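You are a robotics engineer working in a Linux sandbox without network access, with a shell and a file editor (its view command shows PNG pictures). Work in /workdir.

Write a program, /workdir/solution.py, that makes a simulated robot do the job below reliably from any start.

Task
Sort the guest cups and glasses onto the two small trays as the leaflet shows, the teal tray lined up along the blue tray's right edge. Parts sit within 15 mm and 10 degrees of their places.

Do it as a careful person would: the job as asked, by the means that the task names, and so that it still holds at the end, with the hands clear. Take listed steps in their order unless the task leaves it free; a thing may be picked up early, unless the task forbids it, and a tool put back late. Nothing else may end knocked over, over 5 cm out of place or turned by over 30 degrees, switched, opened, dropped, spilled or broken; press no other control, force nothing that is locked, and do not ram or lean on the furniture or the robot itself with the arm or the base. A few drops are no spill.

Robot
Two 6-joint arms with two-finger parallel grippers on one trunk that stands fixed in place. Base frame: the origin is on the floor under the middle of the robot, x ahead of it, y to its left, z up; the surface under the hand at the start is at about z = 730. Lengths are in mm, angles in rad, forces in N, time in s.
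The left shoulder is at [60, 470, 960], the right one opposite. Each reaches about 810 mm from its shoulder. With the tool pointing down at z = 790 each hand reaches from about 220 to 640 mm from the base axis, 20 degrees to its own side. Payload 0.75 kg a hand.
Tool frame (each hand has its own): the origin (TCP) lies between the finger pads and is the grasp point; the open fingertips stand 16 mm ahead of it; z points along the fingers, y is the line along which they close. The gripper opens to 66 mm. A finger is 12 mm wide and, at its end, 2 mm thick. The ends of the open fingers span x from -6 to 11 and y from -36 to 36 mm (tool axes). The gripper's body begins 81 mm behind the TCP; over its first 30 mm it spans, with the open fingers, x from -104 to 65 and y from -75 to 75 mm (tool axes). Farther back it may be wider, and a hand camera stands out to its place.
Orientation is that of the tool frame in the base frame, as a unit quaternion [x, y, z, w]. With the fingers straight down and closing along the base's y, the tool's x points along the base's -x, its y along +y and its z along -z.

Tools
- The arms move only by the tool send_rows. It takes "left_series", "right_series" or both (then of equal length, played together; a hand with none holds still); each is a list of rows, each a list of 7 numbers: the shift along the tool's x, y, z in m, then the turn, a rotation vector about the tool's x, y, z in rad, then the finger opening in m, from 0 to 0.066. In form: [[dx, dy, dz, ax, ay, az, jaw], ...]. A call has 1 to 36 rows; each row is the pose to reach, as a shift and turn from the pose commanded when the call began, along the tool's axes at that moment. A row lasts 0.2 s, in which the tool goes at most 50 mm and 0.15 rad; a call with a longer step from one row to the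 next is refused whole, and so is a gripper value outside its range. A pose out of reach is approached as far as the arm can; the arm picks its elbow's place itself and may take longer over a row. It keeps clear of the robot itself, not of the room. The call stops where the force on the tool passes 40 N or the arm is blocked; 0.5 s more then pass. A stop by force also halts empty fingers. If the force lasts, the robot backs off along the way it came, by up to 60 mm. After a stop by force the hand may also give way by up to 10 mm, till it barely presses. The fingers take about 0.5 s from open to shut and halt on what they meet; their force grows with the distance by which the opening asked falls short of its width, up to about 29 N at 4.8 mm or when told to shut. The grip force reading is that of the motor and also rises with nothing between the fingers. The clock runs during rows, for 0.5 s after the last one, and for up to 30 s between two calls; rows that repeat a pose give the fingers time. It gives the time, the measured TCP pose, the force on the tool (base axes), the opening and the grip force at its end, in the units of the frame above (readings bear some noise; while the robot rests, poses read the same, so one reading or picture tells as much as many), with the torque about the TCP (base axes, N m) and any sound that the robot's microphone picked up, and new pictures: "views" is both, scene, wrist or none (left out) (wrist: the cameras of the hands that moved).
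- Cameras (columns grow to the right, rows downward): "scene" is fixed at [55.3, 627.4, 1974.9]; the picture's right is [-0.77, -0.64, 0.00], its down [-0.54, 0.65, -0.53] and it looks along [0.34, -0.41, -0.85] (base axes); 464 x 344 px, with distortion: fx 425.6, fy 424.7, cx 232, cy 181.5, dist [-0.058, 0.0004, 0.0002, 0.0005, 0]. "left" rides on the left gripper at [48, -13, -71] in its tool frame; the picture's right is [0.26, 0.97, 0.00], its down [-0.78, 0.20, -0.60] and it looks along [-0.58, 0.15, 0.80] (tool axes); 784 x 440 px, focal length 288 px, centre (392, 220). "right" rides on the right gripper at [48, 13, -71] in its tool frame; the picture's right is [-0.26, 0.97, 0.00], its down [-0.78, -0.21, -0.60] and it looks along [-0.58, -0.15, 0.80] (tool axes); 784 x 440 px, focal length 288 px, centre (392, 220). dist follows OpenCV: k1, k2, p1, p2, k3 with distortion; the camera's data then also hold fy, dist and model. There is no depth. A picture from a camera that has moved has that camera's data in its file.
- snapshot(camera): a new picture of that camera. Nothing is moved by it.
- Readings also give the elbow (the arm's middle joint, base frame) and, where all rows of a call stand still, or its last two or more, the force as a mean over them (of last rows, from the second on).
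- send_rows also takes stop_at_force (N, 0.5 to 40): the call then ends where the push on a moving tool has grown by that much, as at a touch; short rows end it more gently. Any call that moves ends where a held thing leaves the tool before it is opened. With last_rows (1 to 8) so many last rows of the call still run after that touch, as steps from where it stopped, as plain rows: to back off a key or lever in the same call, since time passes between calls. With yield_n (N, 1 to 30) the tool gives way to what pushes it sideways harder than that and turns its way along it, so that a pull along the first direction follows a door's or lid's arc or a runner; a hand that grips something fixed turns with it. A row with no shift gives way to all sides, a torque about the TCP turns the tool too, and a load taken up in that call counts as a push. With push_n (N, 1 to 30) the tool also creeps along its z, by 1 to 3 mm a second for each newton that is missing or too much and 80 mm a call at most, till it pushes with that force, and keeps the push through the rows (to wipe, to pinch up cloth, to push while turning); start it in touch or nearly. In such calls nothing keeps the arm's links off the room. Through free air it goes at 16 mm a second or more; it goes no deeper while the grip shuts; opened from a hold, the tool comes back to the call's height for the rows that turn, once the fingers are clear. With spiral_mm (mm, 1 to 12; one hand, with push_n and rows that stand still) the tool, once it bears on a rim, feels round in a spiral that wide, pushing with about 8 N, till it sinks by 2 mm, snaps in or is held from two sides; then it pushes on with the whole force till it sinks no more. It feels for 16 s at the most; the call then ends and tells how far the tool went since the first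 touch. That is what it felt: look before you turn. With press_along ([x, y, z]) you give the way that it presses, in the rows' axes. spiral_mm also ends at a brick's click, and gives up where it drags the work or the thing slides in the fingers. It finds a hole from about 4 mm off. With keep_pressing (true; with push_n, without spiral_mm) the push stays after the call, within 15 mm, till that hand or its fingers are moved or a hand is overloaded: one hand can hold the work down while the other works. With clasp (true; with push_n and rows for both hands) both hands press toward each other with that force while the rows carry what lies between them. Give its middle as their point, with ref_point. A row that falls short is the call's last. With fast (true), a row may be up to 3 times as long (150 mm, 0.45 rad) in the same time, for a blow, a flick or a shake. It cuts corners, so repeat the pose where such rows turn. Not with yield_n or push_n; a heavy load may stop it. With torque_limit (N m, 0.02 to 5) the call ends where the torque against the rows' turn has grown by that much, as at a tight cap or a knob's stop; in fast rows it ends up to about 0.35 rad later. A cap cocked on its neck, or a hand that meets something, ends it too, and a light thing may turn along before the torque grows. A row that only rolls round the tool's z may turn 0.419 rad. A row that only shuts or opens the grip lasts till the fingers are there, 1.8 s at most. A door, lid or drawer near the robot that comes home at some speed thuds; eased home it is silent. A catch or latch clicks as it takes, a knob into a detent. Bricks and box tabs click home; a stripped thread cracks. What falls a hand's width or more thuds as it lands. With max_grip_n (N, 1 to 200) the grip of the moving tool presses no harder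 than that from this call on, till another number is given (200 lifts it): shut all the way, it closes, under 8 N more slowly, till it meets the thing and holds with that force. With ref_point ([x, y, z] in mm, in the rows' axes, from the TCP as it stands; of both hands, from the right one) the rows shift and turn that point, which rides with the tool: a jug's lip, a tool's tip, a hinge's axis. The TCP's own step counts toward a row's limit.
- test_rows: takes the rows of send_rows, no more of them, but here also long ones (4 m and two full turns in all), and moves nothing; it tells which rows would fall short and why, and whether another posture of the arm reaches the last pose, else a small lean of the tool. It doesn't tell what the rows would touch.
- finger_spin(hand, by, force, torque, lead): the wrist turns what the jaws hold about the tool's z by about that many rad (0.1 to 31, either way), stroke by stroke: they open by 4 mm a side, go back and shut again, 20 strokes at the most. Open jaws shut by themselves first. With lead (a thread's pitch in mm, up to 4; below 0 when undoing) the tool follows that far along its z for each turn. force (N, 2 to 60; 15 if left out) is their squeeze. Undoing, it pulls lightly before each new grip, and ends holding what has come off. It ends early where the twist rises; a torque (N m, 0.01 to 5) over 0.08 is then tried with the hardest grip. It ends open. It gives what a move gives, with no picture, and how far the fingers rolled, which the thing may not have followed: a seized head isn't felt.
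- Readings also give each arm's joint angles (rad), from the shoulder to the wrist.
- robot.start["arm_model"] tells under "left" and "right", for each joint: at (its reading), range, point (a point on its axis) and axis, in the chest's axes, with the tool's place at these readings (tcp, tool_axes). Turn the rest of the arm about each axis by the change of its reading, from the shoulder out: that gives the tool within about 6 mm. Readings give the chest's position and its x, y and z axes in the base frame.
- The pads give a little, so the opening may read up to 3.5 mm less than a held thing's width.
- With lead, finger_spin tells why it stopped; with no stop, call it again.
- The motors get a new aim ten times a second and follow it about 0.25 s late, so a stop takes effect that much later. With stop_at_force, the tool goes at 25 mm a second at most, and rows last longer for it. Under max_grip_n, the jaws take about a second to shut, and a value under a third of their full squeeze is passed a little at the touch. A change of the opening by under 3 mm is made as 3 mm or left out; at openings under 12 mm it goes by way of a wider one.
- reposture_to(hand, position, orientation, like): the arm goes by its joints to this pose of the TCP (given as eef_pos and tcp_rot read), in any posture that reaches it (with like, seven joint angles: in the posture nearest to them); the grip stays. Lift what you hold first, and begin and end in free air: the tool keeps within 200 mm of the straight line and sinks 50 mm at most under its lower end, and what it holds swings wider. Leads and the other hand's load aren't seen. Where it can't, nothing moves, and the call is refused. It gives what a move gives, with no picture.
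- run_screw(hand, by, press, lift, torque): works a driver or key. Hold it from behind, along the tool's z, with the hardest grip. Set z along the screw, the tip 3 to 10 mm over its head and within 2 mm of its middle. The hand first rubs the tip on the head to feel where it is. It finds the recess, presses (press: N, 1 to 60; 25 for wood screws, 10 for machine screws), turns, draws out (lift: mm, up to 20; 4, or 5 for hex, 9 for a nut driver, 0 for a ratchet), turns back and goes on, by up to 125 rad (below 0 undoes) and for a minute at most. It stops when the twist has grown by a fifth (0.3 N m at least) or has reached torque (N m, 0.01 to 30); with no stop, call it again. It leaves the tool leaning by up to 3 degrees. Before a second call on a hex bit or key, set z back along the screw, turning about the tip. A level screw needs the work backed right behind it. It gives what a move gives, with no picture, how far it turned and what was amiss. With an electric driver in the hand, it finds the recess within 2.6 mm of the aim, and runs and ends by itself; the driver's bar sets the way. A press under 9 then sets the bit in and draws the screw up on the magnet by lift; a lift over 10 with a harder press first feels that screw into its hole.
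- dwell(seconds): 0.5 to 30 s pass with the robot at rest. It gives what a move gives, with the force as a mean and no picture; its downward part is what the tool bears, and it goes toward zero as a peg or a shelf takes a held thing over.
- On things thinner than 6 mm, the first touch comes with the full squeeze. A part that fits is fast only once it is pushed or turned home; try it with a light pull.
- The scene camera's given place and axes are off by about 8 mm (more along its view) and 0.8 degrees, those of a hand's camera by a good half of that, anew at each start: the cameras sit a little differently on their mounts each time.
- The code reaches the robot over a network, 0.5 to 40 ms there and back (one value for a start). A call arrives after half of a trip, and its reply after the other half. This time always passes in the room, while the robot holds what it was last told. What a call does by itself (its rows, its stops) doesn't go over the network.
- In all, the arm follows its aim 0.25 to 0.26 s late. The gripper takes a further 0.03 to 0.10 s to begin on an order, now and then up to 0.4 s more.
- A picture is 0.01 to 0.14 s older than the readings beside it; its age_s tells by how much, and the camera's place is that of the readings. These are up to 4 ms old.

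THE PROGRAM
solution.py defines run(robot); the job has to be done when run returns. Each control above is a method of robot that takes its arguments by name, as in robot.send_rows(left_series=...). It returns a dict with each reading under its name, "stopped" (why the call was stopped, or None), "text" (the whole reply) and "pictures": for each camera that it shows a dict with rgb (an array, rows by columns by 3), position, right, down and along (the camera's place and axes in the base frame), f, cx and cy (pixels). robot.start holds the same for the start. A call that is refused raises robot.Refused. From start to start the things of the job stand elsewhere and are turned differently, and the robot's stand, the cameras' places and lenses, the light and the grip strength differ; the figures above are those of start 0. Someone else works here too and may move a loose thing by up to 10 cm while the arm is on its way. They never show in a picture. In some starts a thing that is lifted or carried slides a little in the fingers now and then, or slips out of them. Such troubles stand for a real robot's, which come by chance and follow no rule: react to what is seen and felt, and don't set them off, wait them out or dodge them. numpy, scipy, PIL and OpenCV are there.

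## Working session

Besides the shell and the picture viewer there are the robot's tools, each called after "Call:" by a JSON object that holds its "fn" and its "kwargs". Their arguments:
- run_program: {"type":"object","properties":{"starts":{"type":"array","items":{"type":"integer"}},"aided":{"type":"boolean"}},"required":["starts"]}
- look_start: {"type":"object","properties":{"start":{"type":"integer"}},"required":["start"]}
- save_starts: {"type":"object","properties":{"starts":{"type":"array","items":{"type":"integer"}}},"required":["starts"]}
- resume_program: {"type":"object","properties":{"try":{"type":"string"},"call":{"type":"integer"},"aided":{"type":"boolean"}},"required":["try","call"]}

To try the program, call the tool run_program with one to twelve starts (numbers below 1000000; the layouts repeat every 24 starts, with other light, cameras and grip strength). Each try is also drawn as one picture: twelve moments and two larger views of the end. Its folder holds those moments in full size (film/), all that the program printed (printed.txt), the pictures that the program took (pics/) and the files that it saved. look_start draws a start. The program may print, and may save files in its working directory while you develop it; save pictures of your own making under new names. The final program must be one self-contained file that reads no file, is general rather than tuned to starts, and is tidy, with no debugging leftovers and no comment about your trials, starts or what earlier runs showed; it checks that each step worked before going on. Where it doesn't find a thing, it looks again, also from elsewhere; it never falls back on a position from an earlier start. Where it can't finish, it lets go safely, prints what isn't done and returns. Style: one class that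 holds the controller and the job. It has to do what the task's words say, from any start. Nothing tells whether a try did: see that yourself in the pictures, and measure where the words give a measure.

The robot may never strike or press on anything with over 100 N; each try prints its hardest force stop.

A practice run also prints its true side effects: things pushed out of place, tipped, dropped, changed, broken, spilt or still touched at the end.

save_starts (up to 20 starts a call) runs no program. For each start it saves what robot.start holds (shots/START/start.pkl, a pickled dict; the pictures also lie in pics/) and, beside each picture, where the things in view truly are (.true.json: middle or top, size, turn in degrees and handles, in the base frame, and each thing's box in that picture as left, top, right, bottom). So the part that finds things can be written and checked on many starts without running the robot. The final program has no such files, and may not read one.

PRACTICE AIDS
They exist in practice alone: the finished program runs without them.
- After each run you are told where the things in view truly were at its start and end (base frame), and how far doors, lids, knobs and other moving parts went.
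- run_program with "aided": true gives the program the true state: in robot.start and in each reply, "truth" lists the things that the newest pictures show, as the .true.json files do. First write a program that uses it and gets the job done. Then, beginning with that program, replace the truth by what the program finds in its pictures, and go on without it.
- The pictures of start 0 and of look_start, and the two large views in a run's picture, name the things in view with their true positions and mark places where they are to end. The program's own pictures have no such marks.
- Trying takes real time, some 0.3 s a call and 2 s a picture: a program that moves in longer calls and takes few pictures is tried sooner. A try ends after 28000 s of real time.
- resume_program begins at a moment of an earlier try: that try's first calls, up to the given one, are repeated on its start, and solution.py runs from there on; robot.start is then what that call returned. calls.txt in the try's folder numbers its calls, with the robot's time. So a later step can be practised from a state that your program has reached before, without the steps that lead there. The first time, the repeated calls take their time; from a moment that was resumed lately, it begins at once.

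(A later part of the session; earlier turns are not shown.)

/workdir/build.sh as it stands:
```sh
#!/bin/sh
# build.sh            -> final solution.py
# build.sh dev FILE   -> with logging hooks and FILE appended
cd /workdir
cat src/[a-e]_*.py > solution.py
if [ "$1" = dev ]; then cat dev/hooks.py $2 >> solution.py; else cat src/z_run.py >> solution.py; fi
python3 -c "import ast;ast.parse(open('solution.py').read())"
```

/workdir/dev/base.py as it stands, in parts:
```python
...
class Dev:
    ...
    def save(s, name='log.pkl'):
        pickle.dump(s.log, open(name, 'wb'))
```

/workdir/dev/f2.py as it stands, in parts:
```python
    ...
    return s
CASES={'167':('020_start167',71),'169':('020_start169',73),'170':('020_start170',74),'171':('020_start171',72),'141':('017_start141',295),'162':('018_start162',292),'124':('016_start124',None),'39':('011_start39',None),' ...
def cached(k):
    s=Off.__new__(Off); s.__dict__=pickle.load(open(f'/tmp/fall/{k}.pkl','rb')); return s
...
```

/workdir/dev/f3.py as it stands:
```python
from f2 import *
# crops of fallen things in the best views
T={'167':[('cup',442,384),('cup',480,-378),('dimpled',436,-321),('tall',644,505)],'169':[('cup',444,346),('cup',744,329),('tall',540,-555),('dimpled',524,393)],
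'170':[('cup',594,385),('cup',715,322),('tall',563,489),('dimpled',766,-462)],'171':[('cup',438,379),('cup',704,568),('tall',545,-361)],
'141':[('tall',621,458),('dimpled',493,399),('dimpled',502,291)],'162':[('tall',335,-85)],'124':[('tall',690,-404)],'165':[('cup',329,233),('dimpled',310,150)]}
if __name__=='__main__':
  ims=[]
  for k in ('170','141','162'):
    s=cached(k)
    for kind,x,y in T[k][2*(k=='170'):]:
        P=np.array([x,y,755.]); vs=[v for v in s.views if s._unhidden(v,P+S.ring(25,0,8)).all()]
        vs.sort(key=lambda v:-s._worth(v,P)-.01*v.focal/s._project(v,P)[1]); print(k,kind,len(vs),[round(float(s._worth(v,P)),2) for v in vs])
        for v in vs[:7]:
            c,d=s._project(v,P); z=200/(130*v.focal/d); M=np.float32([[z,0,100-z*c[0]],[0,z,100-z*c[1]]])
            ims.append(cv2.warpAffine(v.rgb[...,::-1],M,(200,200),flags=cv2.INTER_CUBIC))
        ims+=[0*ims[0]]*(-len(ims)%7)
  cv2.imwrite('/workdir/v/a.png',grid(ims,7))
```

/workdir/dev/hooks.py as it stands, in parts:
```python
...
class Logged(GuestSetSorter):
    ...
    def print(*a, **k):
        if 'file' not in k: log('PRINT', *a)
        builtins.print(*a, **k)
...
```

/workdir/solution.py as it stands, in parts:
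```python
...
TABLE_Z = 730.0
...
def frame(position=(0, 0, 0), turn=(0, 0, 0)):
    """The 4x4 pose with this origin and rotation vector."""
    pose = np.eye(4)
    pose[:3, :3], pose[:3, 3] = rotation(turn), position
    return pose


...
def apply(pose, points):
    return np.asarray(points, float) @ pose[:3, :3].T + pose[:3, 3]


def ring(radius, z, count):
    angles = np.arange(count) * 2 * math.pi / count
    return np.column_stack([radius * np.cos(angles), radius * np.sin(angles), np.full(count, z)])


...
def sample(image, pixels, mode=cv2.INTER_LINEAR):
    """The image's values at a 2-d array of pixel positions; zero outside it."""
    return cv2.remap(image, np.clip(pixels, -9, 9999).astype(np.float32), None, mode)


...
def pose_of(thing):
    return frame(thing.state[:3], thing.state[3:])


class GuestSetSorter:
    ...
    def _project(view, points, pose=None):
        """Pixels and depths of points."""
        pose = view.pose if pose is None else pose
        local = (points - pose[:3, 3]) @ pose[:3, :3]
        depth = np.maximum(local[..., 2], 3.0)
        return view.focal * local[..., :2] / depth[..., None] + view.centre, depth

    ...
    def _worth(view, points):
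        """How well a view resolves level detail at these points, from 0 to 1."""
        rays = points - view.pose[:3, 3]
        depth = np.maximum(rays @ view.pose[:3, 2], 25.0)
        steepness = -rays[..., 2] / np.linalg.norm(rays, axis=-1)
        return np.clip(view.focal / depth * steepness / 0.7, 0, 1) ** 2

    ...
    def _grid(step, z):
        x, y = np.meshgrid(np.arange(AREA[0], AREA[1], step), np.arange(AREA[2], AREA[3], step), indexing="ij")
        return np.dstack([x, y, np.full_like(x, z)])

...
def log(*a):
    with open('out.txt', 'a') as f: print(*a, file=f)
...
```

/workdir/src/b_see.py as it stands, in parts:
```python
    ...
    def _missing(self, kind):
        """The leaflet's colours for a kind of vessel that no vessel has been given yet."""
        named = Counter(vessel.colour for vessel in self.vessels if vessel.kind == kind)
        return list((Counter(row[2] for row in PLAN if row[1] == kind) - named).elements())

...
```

Call:
{"fn": "run_program", "kwargs": {"starts": [172,173,174,175,176,177,178,179,180,181,182,183]}}

```text
start 172: the program ran to its end; ended at 668 s after 257 calls; force stops 0; side effects: none; picture: runs/021_start172/film.png
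truly, at the start (base frame, mm): small tray middle [511.0, 190.0, 739.0], turned -94.0 degrees; small tray middle [471.0, -117.0, 739.0], turned -94.0 degrees; guest cup middle [511.0, 375.0, 766.0], turned -50.0 degrees; guest cup middle [353.0, 450.0, 766.0], turned 100.0 degrees; guest cup middle [663.0, -294.0, 766.0], turned 69.0 degrees; guest cup middle [737.0, 481.0, 766.0], turned -114.0 degrees; guest cup middle [705.0, 267.0, 766.0], turned 79.0 degrees; guest cup middle [396.0, -309.0, 766.0], turned 117.0 degrees; tall guest glass middle [597.0, 471.0, 780.0], turned 98.0 degrees; tall guest glass middle [508.0, -302.0, 780.0], turned 131.0 degrees; tall guest glass middle [600.0, -390.0, 780.0], turned -164.0 degrees; dimpled guest glass middle [304.0, -310.0, 758.0], turned -169.0 degrees; dimpled guest glass middle [518.0, 471.0, 758.0], turned 33.0 degrees; dimpled guest glass middle [770.0, -313.0, 758.0], turned 72.0 degrees; dimpled guest glass middle [709.0, -167.0, 758.0], turned 141.0 degrees; dimpled guest glass middle [595.0, 370.0, 758.0], turned 50.0 degrees
truly, at the end (base frame, mm): small tray middle [511.0, 190.0, 739.0], turned -94.0 degrees; small tray middle [496.0, -53.0, 739.0], turned -95.0 degrees; guest cup middle [597.0, 257.0, 770.0], turned -91.0 degrees; guest cup middle [592.0, 183.0, 770.0], turned 72.0 degrees; guest cup middle [517.0, 265.0, 770.0], turned 126.0 degrees; guest cup middle [510.0, 189.0, 770.0], turned -144.0 degrees; guest cup middle [438.0, 270.0, 770.0], turned 30.0 degrees; guest cup middle [432.0, 194.0, 770.0], turned 166.0 degrees; tall guest glass middle [588.0, 110.0, 784.0], turned 48.0 degrees; tall guest glass middle [507.0, 115.0, 784.0], turned 111.0 degrees; tall guest glass middle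 [428.0, 122.0, 784.0], turned -85.0 degrees; dimpled guest glass middle [447.0, -124.0, 762.0], turned -159.0 degrees; dimpled guest glass middle [463.0, 24.0, 762.0], turned -26.0 degrees; dimpled guest glass middle [580.0, -60.0, 762.0], turned 131.0 degrees; dimpled guest glass middle [496.0, -55.0, 762.0], turned 121.0 degrees; dimpled guest glass middle [415.0, -46.0, 762.0], turned 0.0 degrees
Done: all stands as the leaflet shows.

start 173: the program ran to its end; ended at 774 s after 289 calls; force stops 0; side effects: none; picture: runs/021_start173/film.png
truly, at the start (base frame, mm): small tray middle [563.0, 139.0, 739.0], turned -87.0 degrees; small tray middle [545.0, -166.0, 739.0], turned -87.0 degrees; guest cup middle [508.0, 317.0, 766.0], turned -48.0 degrees; guest cup middle [389.0, 456.0, 766.0], turned 130.0 degrees; guest cup middle [620.0, -359.0, 766.0], turned 49.0 degrees; guest cup middle [766.0, 411.0, 766.0], turned -92.0 degrees; guest cup middle [761.0, 253.0, 766.0], turned 31.0 degrees; guest cup middle [325.0, -433.0, 766.0], turned 106.0 degrees; tall guest glass middle [595.0, 446.0, 780.0], turned 104.0 degrees; tall guest glass middle [509.0, -354.0, 780.0], turned 132.0 degrees; tall guest glass middle [592.0, -458.0, 780.0], turned -152.0 degrees; dimpled guest glass middle [293.0, -298.0, 758.0], turned -164.0 degrees; dimpled guest glass middle [510.0, 412.0, 758.0], turned 37.0 degrees; dimpled guest glass middle [727.0, -432.0, 758.0], turned 66.0 degrees; dimpled guest glass middle [770.0, -341.0, 758.0], turned -155.0 degrees; dimpled guest glass middle [595.0, 320.0, 758.0], turned 50.0 degrees
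truly, at the end (base frame, mm): small tray middle [563.0, 139.0, 739.0], turned -87.0 degrees; small tray middle [575.0, -102.0, 739.0], turned -88.0 degrees; guest cup middle [640.0, 215.0, 770.0], turned -68.0 degrees; guest cup middle [645.0, 141.0, 770.0], turned 48.0 degrees; guest cup middle [561.0, 212.0, 770.0], turned 119.0 degrees; guest cup middle [565.0, 136.0, 770.0], turned -52.0 degrees; guest cup middle [481.0, 204.0, 770.0], turned 71.0 degrees; guest cup middle [483.0, 135.0, 770.0], turned -155.0 degrees; tall guest glass middle [645.0, 68.0, 784.0], turned 35.0 degrees; tall guest glass middle [490.0, 60.0, 784.0], turned -148.0 degrees; tall guest glass middle [567.0, 63.0, 784.0], turned -23.0 degrees; dimpled guest glass middle [538.0, -177.0, 762.0], turned -144.0 degrees; dimpled guest glass middle [530.0, -30.0, 762.0], turned -43.0 degrees; dimpled guest glass middle [660.0, -101.0, 762.0], turned 116.0 degrees; dimpled guest glass middle [576.0, -103.0, 762.0], turned -96.0 degrees; dimpled guest glass middle [492.0, -105.0, 762.0], turned 80.0 degrees
Looking again: the teal tray is not where it was
Done: all stands as the leaflet shows.

start 174: the program ran to its end; ended at 639 s after 243 calls; force stops 0; side effects: none; picture: runs/021_start174/film.png
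truly, at the start (base frame, mm): small tray middle [515.0, 125.0, 739.0], turned -96.0 degrees; small tray middle [511.0, -163.0, 739.0], turned -92.0 degrees; guest cup middle [511.0, 325.0, 766.0], turned -50.0 degrees; guest cup middle [415.0, 442.0, 766.0], turned 120.0 degrees; guest cup middle [657.0, -337.0, 766.0], turned 8.0 degrees; guest cup middle [787.0, 314.0, 766.0], turned -55.0 degrees; guest cup middle [687.0, 347.0, 766.0], turned 42.0 degrees; guest cup middle [416.0, -403.0, 766.0], turned 130.0 degrees; tall guest glass middle [595.0, 418.0, 780.0], turned 69.0 degrees; tall guest glass middle [507.0, -352.0, 780.0], turned 131.0 degrees; tall guest glass middle [589.0, -446.0, 780.0], turned -155.0 degrees; dimpled guest glass middle [312.0, -239.0, 758.0], turned 175.0 degrees; dimpled guest glass middle [511.0, 457.0, 758.0], turned 22.0 degrees; dimpled guest glass middle [744.0, -450.0, 758.0], turned 72.0 degrees; dimpled guest glass middle [764.0, -333.0, 758.0], turned -177.0 degrees; dimpled guest glass middle [596.0, 312.0, 758.0], turned 52.0 degrees
truly, at the end (base frame, mm): small tray middle [515.0, 125.0, 739.0], turned -96.0 degrees; small tray middle [494.0, -119.0, 739.0], turned -97.0 degrees; guest cup middle [603.0, 191.0, 770.0], turned -80.0 degrees; guest cup middle [597.0, 117.0, 770.0], turned 59.0 degrees; guest cup middle [523.0, 197.0, 770.0], turned 88.0 degrees; guest cup middle [515.0, 123.0, 770.0], turned -16.0 degrees; guest cup middle [441.0, 205.0, 770.0], turned 21.0 degrees; guest cup middle [437.0, 131.0, 770.0], turned -121.0 degrees; tall guest glass middle [588.0, 40.0, 784.0], turned -11.0 degrees; tall guest glass middle [510.0, 51.0, 784.0], turned -147.0 degrees; tall guest glass middle [429.0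, 59.0, 784.0], turned -96.0 degrees; dimpled guest glass middle [445.0, -187.0, 762.0], turned 174.0 degrees; dimpled guest glass middle [462.0, -40.0, 762.0], turned -39.0 degrees; dimpled guest glass middle [578.0, -129.0, 762.0], turned 103.0 degrees; dimpled guest glass middle [494.0, -118.0, 762.0], turned 163.0 degrees; dimpled guest glass middle [411.0, -109.0, 762.0], turned 12.0 degrees
Done: all stands as the leaflet shows.

start 175: the program ran to its end; ended at 716 s after 267 calls; force stops 0; side effects: none; picture: runs/021_start175/film.png
truly, at the start (base frame, mm): small tray middle [556.0, 135.0, 739.0], turned -95.0 degrees; small tray middle [581.0, -163.0, 739.0], turned -91.0 degrees; guest cup middle [497.0, 322.0, 766.0], turned -48.0 degrees; guest cup middle [426.0, 444.0, 766.0], turned 85.0 degrees; guest cup middle [606.0, -349.0, 766.0], turned 29.0 degrees; guest cup middle [778.0, 380.0, 766.0], turned -48.0 degrees; guest cup middle [682.0, 363.0, 766.0], turned 33.0 degrees; guest cup middle [410.0, -443.0, 766.0], turned 141.0 degrees; tall guest glass middle [597.0, 425.0, 780.0], turned 85.0 degrees; tall guest glass middle [505.0, -352.0, 780.0], turned 139.0 degrees; tall guest glass middle [596.0, -444.0, 780.0], turned -164.0 degrees; dimpled guest glass middle [355.0, -352.0, 758.0], turned 180.0 degrees; dimpled guest glass middle [510.0, 412.0, 758.0], turned 37.0 degrees; dimpled guest glass middle [780.0, -321.0, 758.0], turned 88.0 degrees; dimpled guest glass middle [709.0, -372.0, 758.0], turned -178.0 degrees; dimpled guest glass middle [595.0, 320.0, 758.0], turned 50.0 degrees
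truly, at the end (base frame, mm): small tray middle [556.0, 135.0, 739.0], turned -95.0 degrees; small tray middle [535.0, -107.0, 739.0], turned -96.0 degrees; guest cup middle [644.0, 201.0, 770.0], turned -68.0 degrees; guest cup middle [637.0, 126.0, 770.0], turned -5.0 degrees; guest cup middle [562.0, 207.0, 770.0], turned 59.0 degrees; guest cup middle [556.0, 132.0, 770.0], turned -8.0 degrees; guest cup middle [486.0, 214.0, 770.0], turned 14.0 degrees; guest cup middle [478.0, 140.0, 770.0], turned -99.0 degrees; tall guest glass middle [631.0, 54.0, 784.0], turned 16.0 degrees; tall guest glass middle [548.0, 60.0, 784.0], turned 120.0 degrees; tall guest glass middle [474.0, 67.0, 784.0], turned -114.0 degrees; dimpled guest glass middle [485.0, -178.0, 762.0], turned -160.0 degrees; dimpled guest glass middle [504.0, -29.0, 762.0], turned -63.0 degrees; dimpled guest glass middle [621.0, -116.0, 762.0], turned 158.0 degrees; dimpled guest glass middle [535.0, -106.0, 762.0], turned -137.0 degrees; dimpled guest glass middle [455.0, -95.0, 762.0], turned -90.0 degrees
Looking again: the blue dimpled glass is not where it was
Done: all stands as the leaflet shows.

start 176: the program ran to its end; ended at 639 s after 247 calls; force stops 0; side effects: none; picture: runs/021_start176/film.png
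truly, at the start (base frame, mm): small tray middle [514.0, 125.0, 739.0], turned -97.0 degrees; small tray middle [519.0, -153.0, 739.0], turned -88.0 degrees; guest cup middle [511.0, 325.0, 766.0], turned -50.0 degrees; guest cup middle [319.0, 397.0, 766.0], turned 116.0 degrees; guest cup middle [618.0, -332.0, 766.0], turned 49.0 degrees; guest cup middle [775.0, 312.0, 766.0], turned -73.0 degrees; guest cup middle [686.0, 352.0, 766.0], turned 67.0 degrees; guest cup middle [428.0, -443.0, 766.0], turned 143.0 degrees; tall guest glass middle [601.0, 423.0, 780.0], turned 95.0 degrees; tall guest glass middle [507.0, -352.0, 780.0], turned 131.0 degrees; tall guest glass middle [594.0, -437.0, 780.0], turned -178.0 degrees; dimpled guest glass middle [376.0, -330.0, 758.0], turned -158.0 degrees; dimpled guest glass middle [522.0, 430.0, 758.0], turned 42.0 degrees; dimpled guest glass middle [712.0, -447.0, 758.0], turned 100.0 degrees; dimpled guest glass middle [715.0, -357.0, 758.0], turned 168.0 degrees; dimpled guest glass middle [596.0, 324.0, 758.0], turned 33.0 degrees
truly, at the end (base frame, mm): small tray middle [514.0, 125.0, 739.0], turned -97.0 degrees; small tray middle [487.0, -117.0, 739.0], turned -98.0 degrees; guest cup middle [604.0, 188.0, 770.0], turned -80.0 degrees; guest cup middle [596.0, 113.0, 770.0], turned 57.0 degrees; guest cup middle [524.0, 196.0, 770.0], turned 130.0 degrees; guest cup middle [514.0, 126.0, 770.0], turned -23.0 degrees; guest cup middle [445.0, 209.0, 770.0], turned 47.0 degrees; guest cup middle [434.0, 137.0, 770.0], turned -106.0 degrees; tall guest glass middle [586.0, 42.0, 784.0], turned 45.0 degrees; tall guest glass middle [503.0, 52.0, 784.0], turned -149.0 degrees; tall guest glass middle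 [428.0, 61.0, 784.0], turned -119.0 degrees; dimpled guest glass middle [437.0, -183.0, 762.0], turned -138.0 degrees; dimpled guest glass middle [457.0, -40.0, 762.0], turned -18.0 degrees; dimpled guest glass middle [569.0, -125.0, 762.0], turned 121.0 degrees; dimpled guest glass middle [487.0, -116.0, 762.0], turned -153.0 degrees; dimpled guest glass middle [404.0, -105.0, 762.0], turned -8.0 degrees
Done: all stands as the leaflet shows.

start 177: the program ran to its end; ended at 710 s after 269 calls; force stops 0; side effects: none; picture: runs/021_start177/film.png
truly, at the start (base frame, mm): small tray middle [557.0, 113.0, 739.0], turned -90.0 degrees; small tray middle [524.0, -173.0, 739.0], turned -91.0 degrees; guest cup middle [508.0, 304.0, 766.0], turned -48.0 degrees; guest cup middle [344.0, 419.0, 766.0], turned 131.0 degrees; guest cup middle [600.0, -352.0, 766.0], turned 43.0 degrees; guest cup middle [712.0, 419.0, 766.0], turned -73.0 degrees; guest cup middle [701.0, 330.0, 766.0], turned 64.0 degrees; guest cup middle [362.0, -437.0, 766.0], turned 167.0 degrees; tall guest glass middle [602.0, 450.0, 780.0], turned 79.0 degrees; tall guest glass middle [506.0, -341.0, 780.0], turned 118.0 degrees; tall guest glass middle [604.0, -429.0, 780.0], turned -179.0 degrees; dimpled guest glass middle [415.0, -349.0, 758.0], turned 179.0 degrees; dimpled guest glass middle [510.0, 412.0, 758.0], turned 37.0 degrees; dimpled guest glass middle [714.0, -446.0, 758.0], turned 110.0 degrees; dimpled guest glass middle [751.0, -362.0, 758.0], turned 157.0 degrees; dimpled guest glass middle [595.0, 320.0, 758.0], turned 50.0 degrees
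truly, at the end (base frame, mm): small tray middle [557.0, 113.0, 739.0], turned -90.0 degrees; small tray middle [556.0, -131.0, 739.0], turned -91.0 degrees; guest cup middle [639.0, 185.0, 770.0], turned -68.0 degrees; guest cup middle [638.0, 111.0, 770.0], turned 50.0 degrees; guest cup middle [556.0, 187.0, 770.0], turned 107.0 degrees; guest cup middle [556.0, 111.0, 770.0], turned -114.0 degrees; guest cup middle [477.0, 186.0, 770.0], turned 54.0 degrees; guest cup middle [480.0, 114.0, 770.0], turned -85.0 degrees; tall guest glass middle [637.0, 37.0, 784.0], turned 0.0 degrees; tall guest glass middle [556.0, 39.0, 784.0], turned -163.0 degrees; tall guest glass middle [477.0, 41.0, 784.0], turned -139.0 degrees; dimpled guest glass middle [512.0, -206.0, 762.0], turned -141.0 degrees; dimpled guest glass middle [517.0, -56.0, 762.0], turned -63.0 degrees; dimpled guest glass middle [638.0, -133.0, 762.0], turned 120.0 degrees; dimpled guest glass middle [554.0, -131.0, 762.0], turned 177.0 degrees; dimpled guest glass middle [475.0, -129.0, 762.0], turned -45.0 degrees
Done: all stands as the leaflet shows.

start 178: the program ran to its end; ended at 688 s after 259 calls; force stops 0; side effects: none; picture: runs/021_start178/film.png
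truly, at the start (base frame, mm): small tray middle [503.0, 138.0, 739.0], turned -95.0 degrees; small tray middle [523.0, -152.0, 739.0], turned -92.0 degrees; guest cup middle [477.0, 323.0, 766.0], turned -34.0 degrees; guest cup middle [386.0, 430.0, 766.0], turned 73.0 degrees; guest cup middle [610.0, -337.0, 766.0], turned 21.0 degrees; guest cup middle [775.0, 398.0, 766.0], turned -70.0 degrees; guest cup middle [670.0, 351.0, 766.0], turned 44.0 degrees; guest cup middle [389.0, -379.0, 766.0], turned 159.0 degrees; tall guest glass middle [590.0, 406.0, 780.0], turned 93.0 degrees; tall guest glass middle [506.0, -342.0, 780.0], turned 133.0 degrees; tall guest glass middle [595.0, -444.0, 780.0], turned -171.0 degrees; dimpled guest glass middle [310.0, -286.0, 758.0], turned 152.0 degrees; dimpled guest glass middle [510.0, 424.0, 758.0], turned 31.0 degrees; dimpled guest glass middle [788.0, -369.0, 758.0], turned 92.0 degrees; dimpled guest glass middle [709.0, -380.0, 758.0], turned -178.0 degrees; dimpled guest glass middle [699.0, 209.0, 758.0], turned 59.0 degrees
truly, at the end (base frame, mm): small tray middle [503.0, 138.0, 739.0], turned -95.0 degrees; small tray middle [482.0, -107.0, 739.0], turned -96.0 degrees; guest cup middle [591.0, 202.0, 770.0], turned -64.0 degrees; guest cup middle [583.0, 133.0, 770.0], turned 14.0 degrees; guest cup middle [510.0, 210.0, 770.0], turned 81.0 degrees; guest cup middle [502.0, 138.0, 770.0], turned -40.0 degrees; guest cup middle [427.0, 220.0, 770.0], turned 23.0 degrees; guest cup middle [425.0, 143.0, 770.0], turned -102.0 degrees; tall guest glass middle [575.0, 57.0, 784.0], turned 64.0 degrees; tall guest glass middle [496.0, 63.0, 784.0], turned 124.0 degrees; tall guest glass middle [419.0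, 71.0, 784.0], turned -111.0 degrees; dimpled guest glass middle [433.0, -175.0, 762.0], turned 149.0 degrees; dimpled guest glass middle [450.0, -29.0, 762.0], turned -27.0 degrees; dimpled guest glass middle [566.0, -118.0, 762.0], turned 161.0 degrees; dimpled guest glass middle [480.0, -106.0, 762.0], turned -158.0 degrees; dimpled guest glass middle [402.0, -96.0, 762.0], turned 19.0 degrees
Looking again: the teal tray is not where it was
Done: all stands as the leaflet shows.

start 179: the program ran to its end; ended at 737 s after 279 calls; force stops 0; side effects: none; picture: runs/021_start179/film.png
truly, at the start (base frame, mm): small tray middle [542.0, 133.0, 739.0], turned -84.0 degrees; small tray middle [513.0, -144.0, 739.0], turned -89.0 degrees; guest cup middle [484.0, 321.0, 766.0], turned -43.0 degrees; guest cup middle [427.0, 459.0, 766.0], turned 116.0 degrees; guest cup middle [637.0, -351.0, 766.0], turned 14.0 degrees; guest cup middle [771.0, 349.0, 766.0], turned -87.0 degrees; guest cup middle [678.0, 320.0, 766.0], turned 51.0 degrees; guest cup middle [350.0, -435.0, 766.0], turned 158.0 degrees; tall guest glass middle [602.0, 443.0, 780.0], turned 126.0 degrees; tall guest glass middle [507.0, -352.0, 780.0], turned 131.0 degrees; tall guest glass middle [588.0, -434.0, 780.0], turned -170.0 degrees; dimpled guest glass middle [368.0, -349.0, 758.0], turned 171.0 degrees; dimpled guest glass middle [518.0, 424.0, 758.0], turned 27.0 degrees; dimpled guest glass middle [768.0, -429.0, 758.0], turned 72.0 degrees; dimpled guest glass middle [741.0, -325.0, 758.0], turned -165.0 degrees; dimpled guest glass middle [595.0, 320.0, 758.0], turned 50.0 degrees
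truly, at the end (base frame, mm): small tray middle [542.0, 133.0, 739.0], turned -84.0 degrees; small tray middle [567.0, -108.0, 739.0], turned -85.0 degrees; guest cup middle [613.0, 213.0, 770.0], turned -63.0 degrees; guest cup middle [623.0, 138.0, 770.0], turned 44.0 degrees; guest cup middle [531.0, 207.0, 770.0], turned 124.0 degrees; guest cup middle [545.0, 132.0, 770.0], turned -37.0 degrees; guest cup middle [456.0, 198.0, 770.0], turned 31.0 degrees; guest cup middle [463.0, 127.0, 770.0], turned -92.0 degrees; tall guest glass middle [628.0, 66.0, 784.0], turned 56.0 degrees; tall guest glass middle [548.0, 59.0, 784.0], turned -139.0 degrees; tall guest glass middle [639.0, -504.0, 752.0], turned -146.0 degrees; dimpled guest glass middle [532.0, -186.0, 762.0], turned 161.0 degrees; dimpled guest glass middle [521.0, -39.0, 762.0], turned -53.0 degrees; dimpled guest glass middle [652.0, -100.0, 762.0], turned 102.0 degrees; dimpled guest glass middle [566.0, -108.0, 762.0], turned -155.0 degrees; dimpled guest glass middle [485.0, -116.0, 762.0], turned -33.0 degrees
Looking again: the green cup is not where it was
Looking again: the arm stopped short: stopped in row 7 (right hand): the held thing left the tool; the commanded pose is now the measured one
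Not done: no clear tall glass stands at (-80, -74) on the blue tray.

start 180: the program ran to its end; ended at 652 s after 246 calls; force stops 0; side effects: none; picture: runs/021_start180/film.png
truly, at the start (base frame, mm): small tray middle [492.0, 128.0, 739.0], turned -97.0 degrees; small tray middle [621.0, -162.0, 739.0], turned -91.0 degrees; guest cup middle [581.0, 314.0, 766.0], turned -84.0 degrees; guest cup middle [289.0, 377.0, 766.0], turned 86.0 degrees; guest cup middle [633.0, -354.0, 766.0], turned 24.0 degrees; guest cup middle [709.0, 409.0, 766.0], turned -88.0 degrees; guest cup middle [715.0, 324.0, 766.0], turned 73.0 degrees; guest cup middle [307.0, -422.0, 766.0], turned 174.0 degrees; tall guest glass middle [592.0, 448.0, 780.0], turned 96.0 degrees; tall guest glass middle [507.0, -338.0, 780.0], turned 126.0 degrees; tall guest glass middle [588.0, -450.0, 780.0], turned -174.0 degrees; dimpled guest glass middle [288.0, -247.0, 758.0], turned 147.0 degrees; dimpled guest glass middle [514.0, 447.0, 758.0], turned 38.0 degrees; dimpled guest glass middle [716.0, -443.0, 758.0], turned 117.0 degrees; dimpled guest glass middle [735.0, -344.0, 758.0], turned -151.0 degrees; dimpled guest glass middle [691.0, 219.0, 758.0], turned 26.0 degrees
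truly, at the end (base frame, mm): small tray middle [492.0, 128.0, 739.0], turned -97.0 degrees; small tray middle [463.0, -112.0, 739.0], turned -97.0 degrees; guest cup middle [580.0, 191.0, 770.0], turned -115.0 degrees; guest cup middle [574.0, 116.0, 770.0], turned 126.0 degrees; guest cup middle [503.0, 202.0, 770.0], turned 84.0 degrees; guest cup middle [492.0, 128.0, 770.0], turned -108.0 degrees; guest cup middle [423.0, 210.0, 770.0], turned 14.0 degrees; guest cup middle [414.0, 137.0, 770.0], turned -86.0 degrees; tall guest glass middle [564.0, 44.0, 784.0], turned 46.0 degrees; tall guest glass middle [406.0, 62.0, 784.0], turned 166.0 degrees; tall guest glass middle [487.0, 54.0, 784.0], turned -94.0 degrees; dimpled guest glass middle [413.0, -181.0, 762.0], turned 146.0 degrees; dimpled guest glass middle [433.0, -36.0, 762.0], turned -2.0 degrees; dimpled guest glass middle [545.0, -123.0, 762.0], turned 167.0 degrees; dimpled guest glass middle [462.0, -109.0, 762.0], turned -162.0 degrees; dimpled guest glass middle [380.0, -102.0, 762.0], turned 25.0 degrees
Done: all stands as the leaflet shows.

start 181: the program ran to its end; ended at 699 s after 261 calls; force stops 0; side effects: none; picture: runs/021_start181/film.png
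truly, at the start (base frame, mm): small tray middle [495.0, 130.0, 739.0], turned -98.0 degrees; small tray middle [532.0, -152.0, 739.0], turned -94.0 degrees; guest cup middle [503.0, 315.0, 766.0], turned -84.0 degrees; guest cup middle [426.0, 448.0, 766.0], turned 82.0 degrees; guest cup middle [681.0, -359.0, 766.0], turned 31.0 degrees; guest cup middle [722.0, 428.0, 766.0], turned -84.0 degrees; guest cup middle [678.0, 320.0, 766.0], turned 51.0 degrees; guest cup middle [382.0, -427.0, 766.0], turned 165.0 degrees; tall guest glass middle [606.0, 423.0, 780.0], turned 89.0 degrees; tall guest glass middle [505.0, -338.0, 780.0], turned 126.0 degrees; tall guest glass middle [597.0, -448.0, 780.0], turned -152.0 degrees; dimpled guest glass middle [414.0, -347.0, 758.0], turned 178.0 degrees; dimpled guest glass middle [521.0, 418.0, 758.0], turned 55.0 degrees; dimpled guest glass middle [776.0, -391.0, 758.0], turned 109.0 degrees; dimpled guest glass middle [770.0, -267.0, 758.0], turned 155.0 degrees; dimpled guest glass middle [595.0, 320.0, 758.0], turned 50.0 degrees
truly, at the end (base frame, mm): small tray middle [495.0, 130.0, 739.0], turned -98.0 degrees; small tray middle [466.0, -108.0, 739.0], turned -98.0 degrees; guest cup middle [587.0, 191.0, 770.0], turned -114.0 degrees; guest cup middle [574.0, 118.0, 770.0], turned 32.0 degrees; guest cup middle [506.0, 202.0, 770.0], turned 80.0 degrees; guest cup middle [496.0, 128.0, 770.0], turned -124.0 degrees; guest cup middle [426.0, 214.0, 770.0], turned 31.0 degrees; guest cup middle [417.0, 139.0, 770.0], turned -95.0 degrees; tall guest glass middle [566.0, 46.0, 784.0], turned 48.0 degrees; tall guest glass middle [484.0, 56.0, 784.0], turned 136.0 degrees; tall guest glass middle [404.0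, 68.0, 784.0], turned -92.0 degrees; dimpled guest glass middle [414.0, -174.0, 762.0], turned 168.0 degrees; dimpled guest glass middle [435.0, -30.0, 762.0], turned 5.0 degrees; dimpled guest glass middle [549.0, -119.0, 762.0], turned 99.0 degrees; dimpled guest glass middle [468.0, -106.0, 762.0], turned 125.0 degrees; dimpled guest glass middle [384.0, -97.0, 762.0], turned 10.0 degrees
Looking again: the green dimpled glass is not where it was
Done: all stands as the leaflet shows.

start 182: the program ran to its end; ended at 696 s after 262 calls; force stops 0; side effects: none; picture: runs/021_start182/film.png
truly, at the start (base frame, mm): small tray middle [493.0, 136.0, 739.0], turned -92.0 degrees; small tray middle [495.0, -164.0, 739.0], turned -98.0 degrees; guest cup middle [466.0, 324.0, 766.0], turned -52.0 degrees; guest cup middle [406.0, 455.0, 766.0], turned 103.0 degrees; guest cup middle [621.0, -369.0, 766.0], turned 14.0 degrees; guest cup middle [728.0, 412.0, 766.0], turned -93.0 degrees; guest cup middle [742.0, 304.0, 766.0], turned 40.0 degrees; guest cup middle [414.0, -443.0, 766.0], turned 147.0 degrees; tall guest glass middle [605.0, 437.0, 780.0], turned 96.0 degrees; tall guest glass middle [507.0, -352.0, 780.0], turned 131.0 degrees; tall guest glass middle [598.0, -456.0, 780.0], turned -148.0 degrees; dimpled guest glass middle [390.0, -351.0, 758.0], turned 174.0 degrees; dimpled guest glass middle [510.0, 412.0, 758.0], turned 37.0 degrees; dimpled guest glass middle [776.0, -320.0, 758.0], turned 113.0 degrees; dimpled guest glass middle [684.0, -276.0, 758.0], turned 172.0 degrees; dimpled guest glass middle [694.0, 195.0, 758.0], turned 41.0 degrees
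truly, at the end (base frame, mm): small tray middle [493.0, 136.0, 739.0], turned -92.0 degrees; small tray middle [487.0, -108.0, 739.0], turned -93.0 degrees; guest cup middle [577.0, 207.0, 770.0], turned -61.0 degrees; guest cup middle [577.0, 133.0, 770.0], turned 2.0 degrees; guest cup middle [496.0, 209.0, 770.0], turned 65.0 degrees; guest cup middle [491.0, 131.0, 770.0], turned -53.0 degrees; guest cup middle [416.0, 209.0, 770.0], turned 69.0 degrees; guest cup middle [417.0, 138.0, 770.0], turned -115.0 degrees; tall guest glass middle [571.0, 59.0, 784.0], turned 57.0 degrees; tall guest glass middle [488.0, 61.0, 784.0], turned 121.0 degrees; tall guest glass middle [414.0, 65.0, 784.0], turned -88.0 degrees; dimpled guest glass middle [444.0, -180.0, 762.0], turned 153.0 degrees; dimpled guest glass middle [450.0, -31.0, 762.0], turned -104.0 degrees; dimpled guest glass middle [571.0, -114.0, 762.0], turned -177.0 degrees; dimpled guest glass middle [487.0, -108.0, 762.0], turned -178.0 degrees; dimpled guest glass middle [405.0, -103.0, 762.0], turned 1.0 degrees
Looking again: the fingers did not close on the green cup
Done: all stands as the leaflet shows.

start 183: the program ran to its end; ended at 658 s after 248 calls; force stops 0; side effects: none; picture: runs/021_start183/film.png
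truly, at the start (base frame, mm): small tray middle [512.0, 121.0, 739.0], turned -91.0 degrees; small tray middle [515.0, -159.0, 739.0], turned -99.0 degrees; guest cup middle [478.0, 324.0, 766.0], turned -39.0 degrees; guest cup middle [427.0, 420.0, 766.0], turned 93.0 degrees; guest cup middle [597.0, -353.0, 766.0], turned 41.0 degrees; guest cup middle [547.0, 502.0, 766.0], turned -108.0 degrees; guest cup middle [692.0, 290.0, 766.0], turned 74.0 degrees; guest cup middle [415.0, -415.0, 766.0], turned 132.0 degrees; tall guest glass middle [602.0, 422.0, 780.0], turned 89.0 degrees; tall guest glass middle [507.0, -352.0, 780.0], turned 131.0 degrees; tall guest glass middle [603.0, -436.0, 780.0], turned -171.0 degrees; dimpled guest glass middle [311.0, -350.0, 758.0], turned 174.0 degrees; dimpled guest glass middle [510.0, 412.0, 758.0], turned 37.0 degrees; dimpled guest glass middle [800.0, -389.0, 758.0], turned 79.0 degrees; dimpled guest glass middle [762.0, -252.0, 758.0], turned -164.0 degrees; dimpled guest glass middle [595.0, 320.0, 758.0], turned 50.0 degrees
truly, at the end (base frame, mm): small tray middle [512.0, 121.0, 739.0], turned -91.0 degrees; small tray middle [509.0, -120.0, 739.0], turned -92.0 degrees; guest cup middle [593.0, 194.0, 770.0], turned -58.0 degrees; guest cup middle [593.0, 118.0, 770.0], turned 97.0 degrees; guest cup middle [513.0, 193.0, 770.0], turned 100.0 degrees; guest cup middle [512.0, 120.0, 770.0], turned -148.0 degrees; guest cup middle [433.0, 197.0, 770.0], turned 25.0 degrees; guest cup middle [431.0, 121.0, 770.0], turned -115.0 degrees; tall guest glass middle [591.0, 45.0, 784.0], turned 19.0 degrees; tall guest glass middle [430.0, 45.0, 784.0], turned 171.0 degrees; tall guest glass middle [510.0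, 46.0, 784.0], turned -151.0 degrees; dimpled guest glass middle [464.0, -194.0, 762.0], turned -175.0 degrees; dimpled guest glass middle [472.0, -46.0, 762.0], turned -43.0 degrees; dimpled guest glass middle [591.0, -121.0, 762.0], turned 60.0 degrees; dimpled guest glass middle [508.0, -117.0, 762.0], turned 166.0 degrees; dimpled guest glass middle [428.0, -117.0, 762.0], turned -30.0 degrees
Done: all stands as the leaflet shows.
```

```bash
cd /workdir && python3 dev/ev.py 021 | cut -c1-220; grep -n -B22 -A12 "STOP" runs/021_start179/out.txt | cut -c1-200
```

```text
021_start172 END  [ 2.5 -1.5] -0.9 errs [3.5 3.  2.8 2.6]
021_start173 [#28 tray : the teal tray? | *tealTy 0.00/0.31 d0.7]
    END  [2.5 0.3] -0.1 errs [5.  4.3 4.1 3. ]
021_start174 slide 13:blueC t54 #178 look1 s0.68 [-3, -2]
    END  [ 1.8 -3.6] -1.6 errs [4.9 3.6 3.5 3.3]
021_start175 [#170 12:blueD t39 pick: the blue dimpled glass? | *blueD 0.25/1.00 d0.9]
    END  [ 0.2 -1.7] -1.3 errs [3.8 3.7 3.6 3.4]
021_start176 END  [ 1.9 -1.8] -0.8 errs [3.8 3.1 2.8 2.6]
021_start177 slide 6:pinkC t45 #89 look2 s0.93 [-3, -3]
    off 15:blueD t31 [9.3, 7.1]
    END  [ 0.4 -2.1] -1.2 errs [4.5 4.1 2.6 2.5]
021_start178 [#14 tray : the teal tray? | *tealTy 0.00/0.27 d0.3]
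    END  [ 0.8 -4.3] -0.9 errs [4.1 3.2 2.9 2.8]
021_start179 [#55 3:greeC t31 pick: the green cup? | *greeC 0.00/1.00 d0.3]
    [#256 18:cleaT t31 put: the arm stopped short: stopped in row 7 (right hand): the he | ]
    [#279 18:cleaT t31 put: Not done: no clear tall glass stands at (-80, -74) on the bl | ]
    END  [ 0.8 -1.1] -0.7 errs [79.5  4.2  3.6  3.3]
021_start180 END  [ 0.9 -1.2] -0.3 errs [4.5 3.8 3.6 3.3]
021_start181 [#113 8:greeD t0 pick: the green dimpled glass? | *greeD 0.00/1.00 d0.2]
    END  [5.5 1.5] -0.0 errs [3.4 3.3 2.6 2.6]
021_start182 [#41 2:greeC t12 pick: the fingers did not close on the green cup | ]
    END  [ 2.  -3.3] -1.1 errs [5.4 5.  4.4 3.6]
021_start183 slide 9:oranD t50 #134 look1 s0.52 [4, 3]
    END  [1.2 0.3] -0.8 errs [3.7 3.4 2.7 2.6]
421-     hold 0.71/0.85 rim [-7.4  0.4 -3.1] d [ 0.2 -0.   0.2] dturn [0. 0. 0.]
422-     see [ 0.  -0.8  0. ] [-0.   0.1 -0.1] *blueTy 0.50/0.10 d0.0
423-  #245 t636 r [547  57 837] err [-0.4 -1.7 -2.1] [-0.7  0.4 -0.1] F [-3 -5 -1] w 44.9
424-     hold 0.71/0.85 rim [-7.4  0.4 -3.1] d [-0.  0. -0.] dturn [0. 0. 0.]
425-     see [ 0.2 -0.2 -0.8] [0.1 0.1 0. ] *blueTy 0.73/0.18 d0.8
426-  #246 t638 r [546  57 826] err [-0.4  0.1  1.5] [ 0.4 -0.1  0. ] F [ 0  0 -1] w 44.9
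427-  #247 grip 61.0 -> 60.8 0.1 [546.2  56.5 828.4]
428-  #248 t641 r [546  56 863] err [1.1 1.5 0.8] [ 0.4 -0.2 -0. ] F [5 6 0] w 60.8
429-  #249 t644 r [500   3 875] err [-0.7 -0.7 -1.7] [-0.1 -0.2  0.1] F [ 0  1 -1] w 60.8
430-     see [ 0.2 -0.6 -0.1] [-0.1  0.   0.1] *cleaT 0.80/1.00 d0.7
431-PLACED cleaT [-1.   0.3]
432-PICK #249 cleaT [ 588.1 -434.9] right az 0 tilt 31
433-  #250 t648 r [ 532 -435  875] err [1.1 1.9 1.4] [-0.2  0.   0.2] F [-3 -1  1] w 60.8
434-     see [-0.4 -0.1 -0.3] [0.1 0.1 0.1] *cleaT 0.85/1.00 d1.1
435-  #251 t651 r [ 587 -434  858] err [ 1.1 -2.  -1.4] [-0.   0.1 -0.1] F [-2  0  1] w 60.8
436-     see [-0.1  0.1 -0.8] [0.  0.1 0. ] *cleaT 0.77/1.00 d0.9
437-  #252 t653 r [ 587 -435  823] err [ 0.6 -0.5 -0.4] [ 0.2  0.2 -0.1] F [ 0 -1 -2] w 60.8
438-  #253 grip 0 -> 44.5 15.1 [ 587.2 -436.3  822.1]
439-  #254 t657 r [ 587 -436  847] err [ 0.7  0.7 -2.5] [-0.1  0.1  0.4] F [ 0  0 -1] w 44.5
440-     hold 0.75/0.70 rim [-4.6  0.5 -5.7] d [ 0.3 -0.   0.5] dturn [0. 0. 0.]
441-     see [0. 0. 0.] [0. 0. 0.] 
442-PUT #254 [468.6  51.5] az 50
443:  #256 STOP the arm stopped short: stopped in row 7 (right hand): the held thing left the tool; the commanded pose is now the measured one | stopped in row 7 (right hand): the held thing left the 
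444-PRINT Looking again: the arm stopped short: stopped in row 7 (right hand): the held thing left the tool; the commanded pose is now the measured one
445-  #257 grip 0 -> 0.0 19.9 [ 579.8 -416.5  932.2]
446-  #258 grip 15.0 -> 14.8 0.0 [ 579.4 -416.4  932. ]
447-  #259 t666 r [ 290 -370 1000] err [ 1.  -2.4  1.9] [-0.3 -0.6 -0.5] F [4 1 1] w 14.8
448-SURVEY #277 15 21s [[540.1, 133.0, 5.7], [564.8, -107.9, 4.9], [757.1, 74.7, 0.1]]
449-    pinkD(600,-30)0.00 cleaT(626,66)0.00 greeD(519,-38)0.00 pinkD(530,-185)0.00 blueD(483,-115)0.00 cleaT(546,59)0.00 blacC(528,207)0.00 greeD(614,-179)0.00 greyC(612,213)0.00 oranD(564,-107)0.00 
450-  #278 t734 l [ 290  370 1000] err [ 0.  -0.5 -0.1] [ 0.4 -0.4  0.2] F [ 4 -3  2] w 65.5
451-  #279 t737 r [ 290 -370 1000] err [2.9 1.8 1.1] [-0.2 -0.1 -0.3] F [3 3 1] w 65.9
452-PRINT Not done: no clear tall glass stands at (-80, -74) on the blue tray.
453-END real 593 s, t 737, n 279 tray [ 0.8 -1.1] -0.7 errs [79.5  4.2  3.6  3.3]
```

View /workdir/runs/021_start179/film.png

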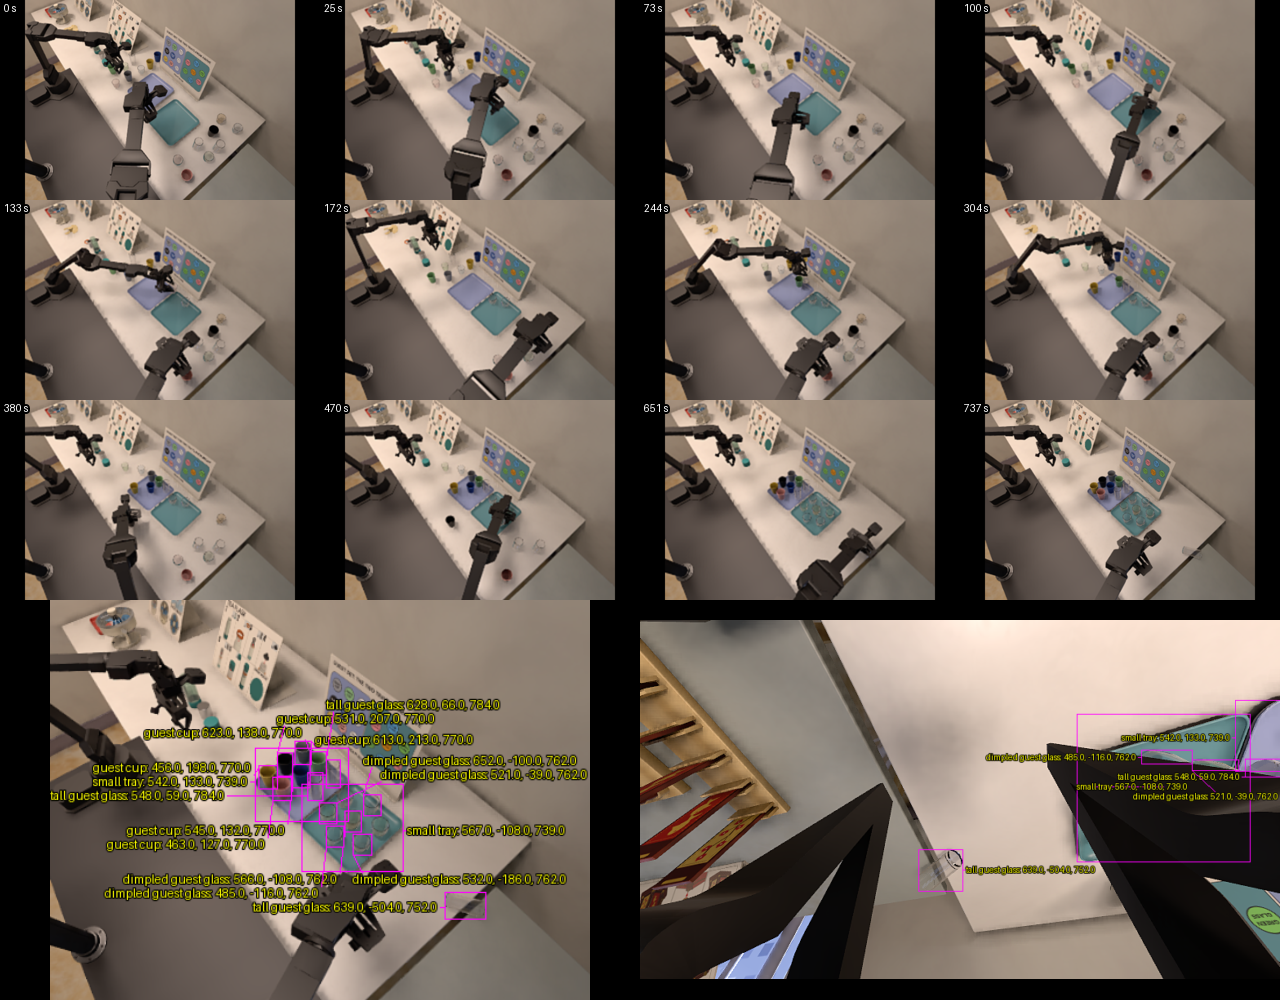

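```bash
cd /workdir && export OMP_NUM_THREADS=1 && sed -i "s/'165':('019_start165',None)}/'165':('019_start165',None),'179':('021_start179',None)}/" dev/f2.py && sed -i "s/'165':\[/'179':[('tall',639,-504)],'165':[/" dev/f3.py && ./build.sh && cd dev && python3 f2.py 179 && ls -la /tmp/fall && python3 - <<'EOF'
from f2 import *
for k in ('39','124','165'):
    s=cached(k); print(k,len(s.views),[(v.colour[:3]+v.kind[0],*v.state[:2].round().astype(int).tolist()) for v in s.vessels], [s._missing(q) for q in S.SHAPES])
EOF
grep -h "truly" /workdir/runs/011_start39/*.txt | head -3 | cut -c1-100; ls /workdir/runs/011_start39
```

```text
179 277 15 36
total 3396404
drwxr-xr-x 2 agent agent      4096 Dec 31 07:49 .
drwxrwxrwt 6 root  root       4096 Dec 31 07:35 ..
-rw-r--r-- 1 agent agent 347787237 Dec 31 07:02 124.pkl
-rw-r--r-- 1 agent agent 347786118 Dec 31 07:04 141.pkl
-rw-r--r-- 1 agent agent 347787231 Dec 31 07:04 162.pkl
-rw-r--r-- 1 agent agent 347786322 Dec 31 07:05 165.pkl
-rw-r--r-- 1 agent agent 347785229 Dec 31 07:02 167.pkl
-rw-r--r-- 1 agent agent 347785224 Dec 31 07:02 169.pkl
-rw-r--r-- 1 agent agent 347785228 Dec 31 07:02 170.pkl
-rw-r--r-- 1 agent agent 347785759 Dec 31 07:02 171.pkl
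-rw-r--r-- 1 agent agent 347787231 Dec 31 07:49 179.pkl
-rw-r--r-- 1 agent agent 347787234 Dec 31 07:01 39.pkl
39 36 [('pind', 436, -122), ('gred', 475, -196), ('blac', 525, 192), ('grec', 605, 192), ('gred', 561, -199), ('clet', 440, 48), ('pind', 481, -49), ('orad', 603, -126), ('bluc', 604, 118), ('grec', 522, 116), ('clet', 522, 44), ('clet', 602, 42), ('blud', 563, -52), ('yelc', 444, 193), ('pinc', 444, 121)] [[], [], ['blue']]
124 36 [('gred', 497, -54), ('pind', 454, -123), ('clet', 510, 114), ('blud', 467, 25), ('pind', 421, -46), ('bluc', 599, 181), ('gred', 539, -130), ('orad', 586, -62), ('clet', 596, 107), ('grec', 606, 256), ('blud', 549, 17), ('blac', 521, 264), ('grec', 518, 189), ('yelc', 442, 267), ('pinc', 440, 192)] [[], ['clear'], []]
165 36 [('gred', 540, 414), ('pind', 295, -352), ('clet', 615, 438), ('blud', 600, 317), ('clet', 594, -453), ('orad', 685, -270), ('pinc', 395, -364), ('blud', 788, -324), ('gred', 515, -455), ('blac', 599, -351), ('grec', 501, 320), ('bluc', 795, 363), ('yelc', 683, 355), ('clet', 302, -222)] [['green'], [], ['pink']]
calls.txt
film
film.png
holds.pkl
lag.txt
log.pkl
out.txt
pics
printed.txt
solution.py
```

```bash
cd /workdir/dev && export OMP_NUM_THREADS=1 && cat > g1.py <<'EOF'
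from f3 import *
from solution import *
STEP=3.0; LEVELS=np.arange(2,103,5.)
def posture(shape,tip):
    """vessel frame -> ground frame; tip 1 = lying, rim toward +x; 2 = inverted"""
    taper=math.atan((shape.radius-shape.foot)/shape.height)
    if tip==2: return frame((0,0,shape.height),(0,math.pi,0))
    return frame((0,0,(shape.radius+shape.foot)/2*math.cos(taper)),(0,math.pi/2-taper,0))@frame((0,0,-shape.height/2))
def volume(s,views,levels):
    tot=0;wt=0.3
    grid=s._grid(STEP,TABLE_Z)
    for v in views:
        hid=np.zeros(v.open.shape,np.uint8)
        for o in s.vessels:
            px,d=s._project(v,apply(pose_of(o),np.vstack([ring(o.shape.foot+2,-1,12),ring(o.shape.radius+2,o.shape.height+2,12)])))
            if d.min()>10: cv2.fillConvexPoly(hid,cv2.convexHull(px.round().astype(np.int32)),1)
        op=v.open*(1-cv2.dilate(hid,np.ones((5,5),np.uint8)))
        L=cv2.GaussianBlur(np.log(v.rgb+20),(0,0),1.0)
        g=np.hypot(cv2.Sobel(L,-1,1,0),cv2.Sobel(L,-1,0,1)).mean(2)/8
        e=np.clip(cv2.dilate(g,np.ones((3,3),np.uint8))/0.02-.25,0,1)
        img=np.dstack([e*op,op])
        w=s._worth(v,grid+(0,0,25)).astype(np.float32)
        out=[]
        for z in levels:
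            px,d=s._project(v,grid+(0,0,z)); out.append(sample(img,px)*(w*(d>25))[...,None])
        out=np.array(out); tot=tot+out[...,0]; wt=wt+out[...,1]
    return grid,(tot/wt).astype(np.float32)
if __name__=='__main__':
  ims=[]
  for k in sys.argv[1:]:
    s=cached(k); t0=time.time(); grid_,V=volume(s,s.views,LEVELS); print(k,time.time()-t0)
    np.save(f'/tmp/fall/{k}_V.npy',V)
    ims.append(np.hstack([cv2.resize((V[l][::-1,::-1]*255).astype(np.uint8),None,fx=1.6,fy=1.6) for l in (0,4,8)])); del s
  cv2.imwrite('/workdir/v/a.png',np.vstack(ims))
EOF
python3 g1.py 179 141 170 39
```

```text
179 3.1565499305725098
141 3.07381272315979
170 3.0377793312072754
39 3.0852742195129395
```

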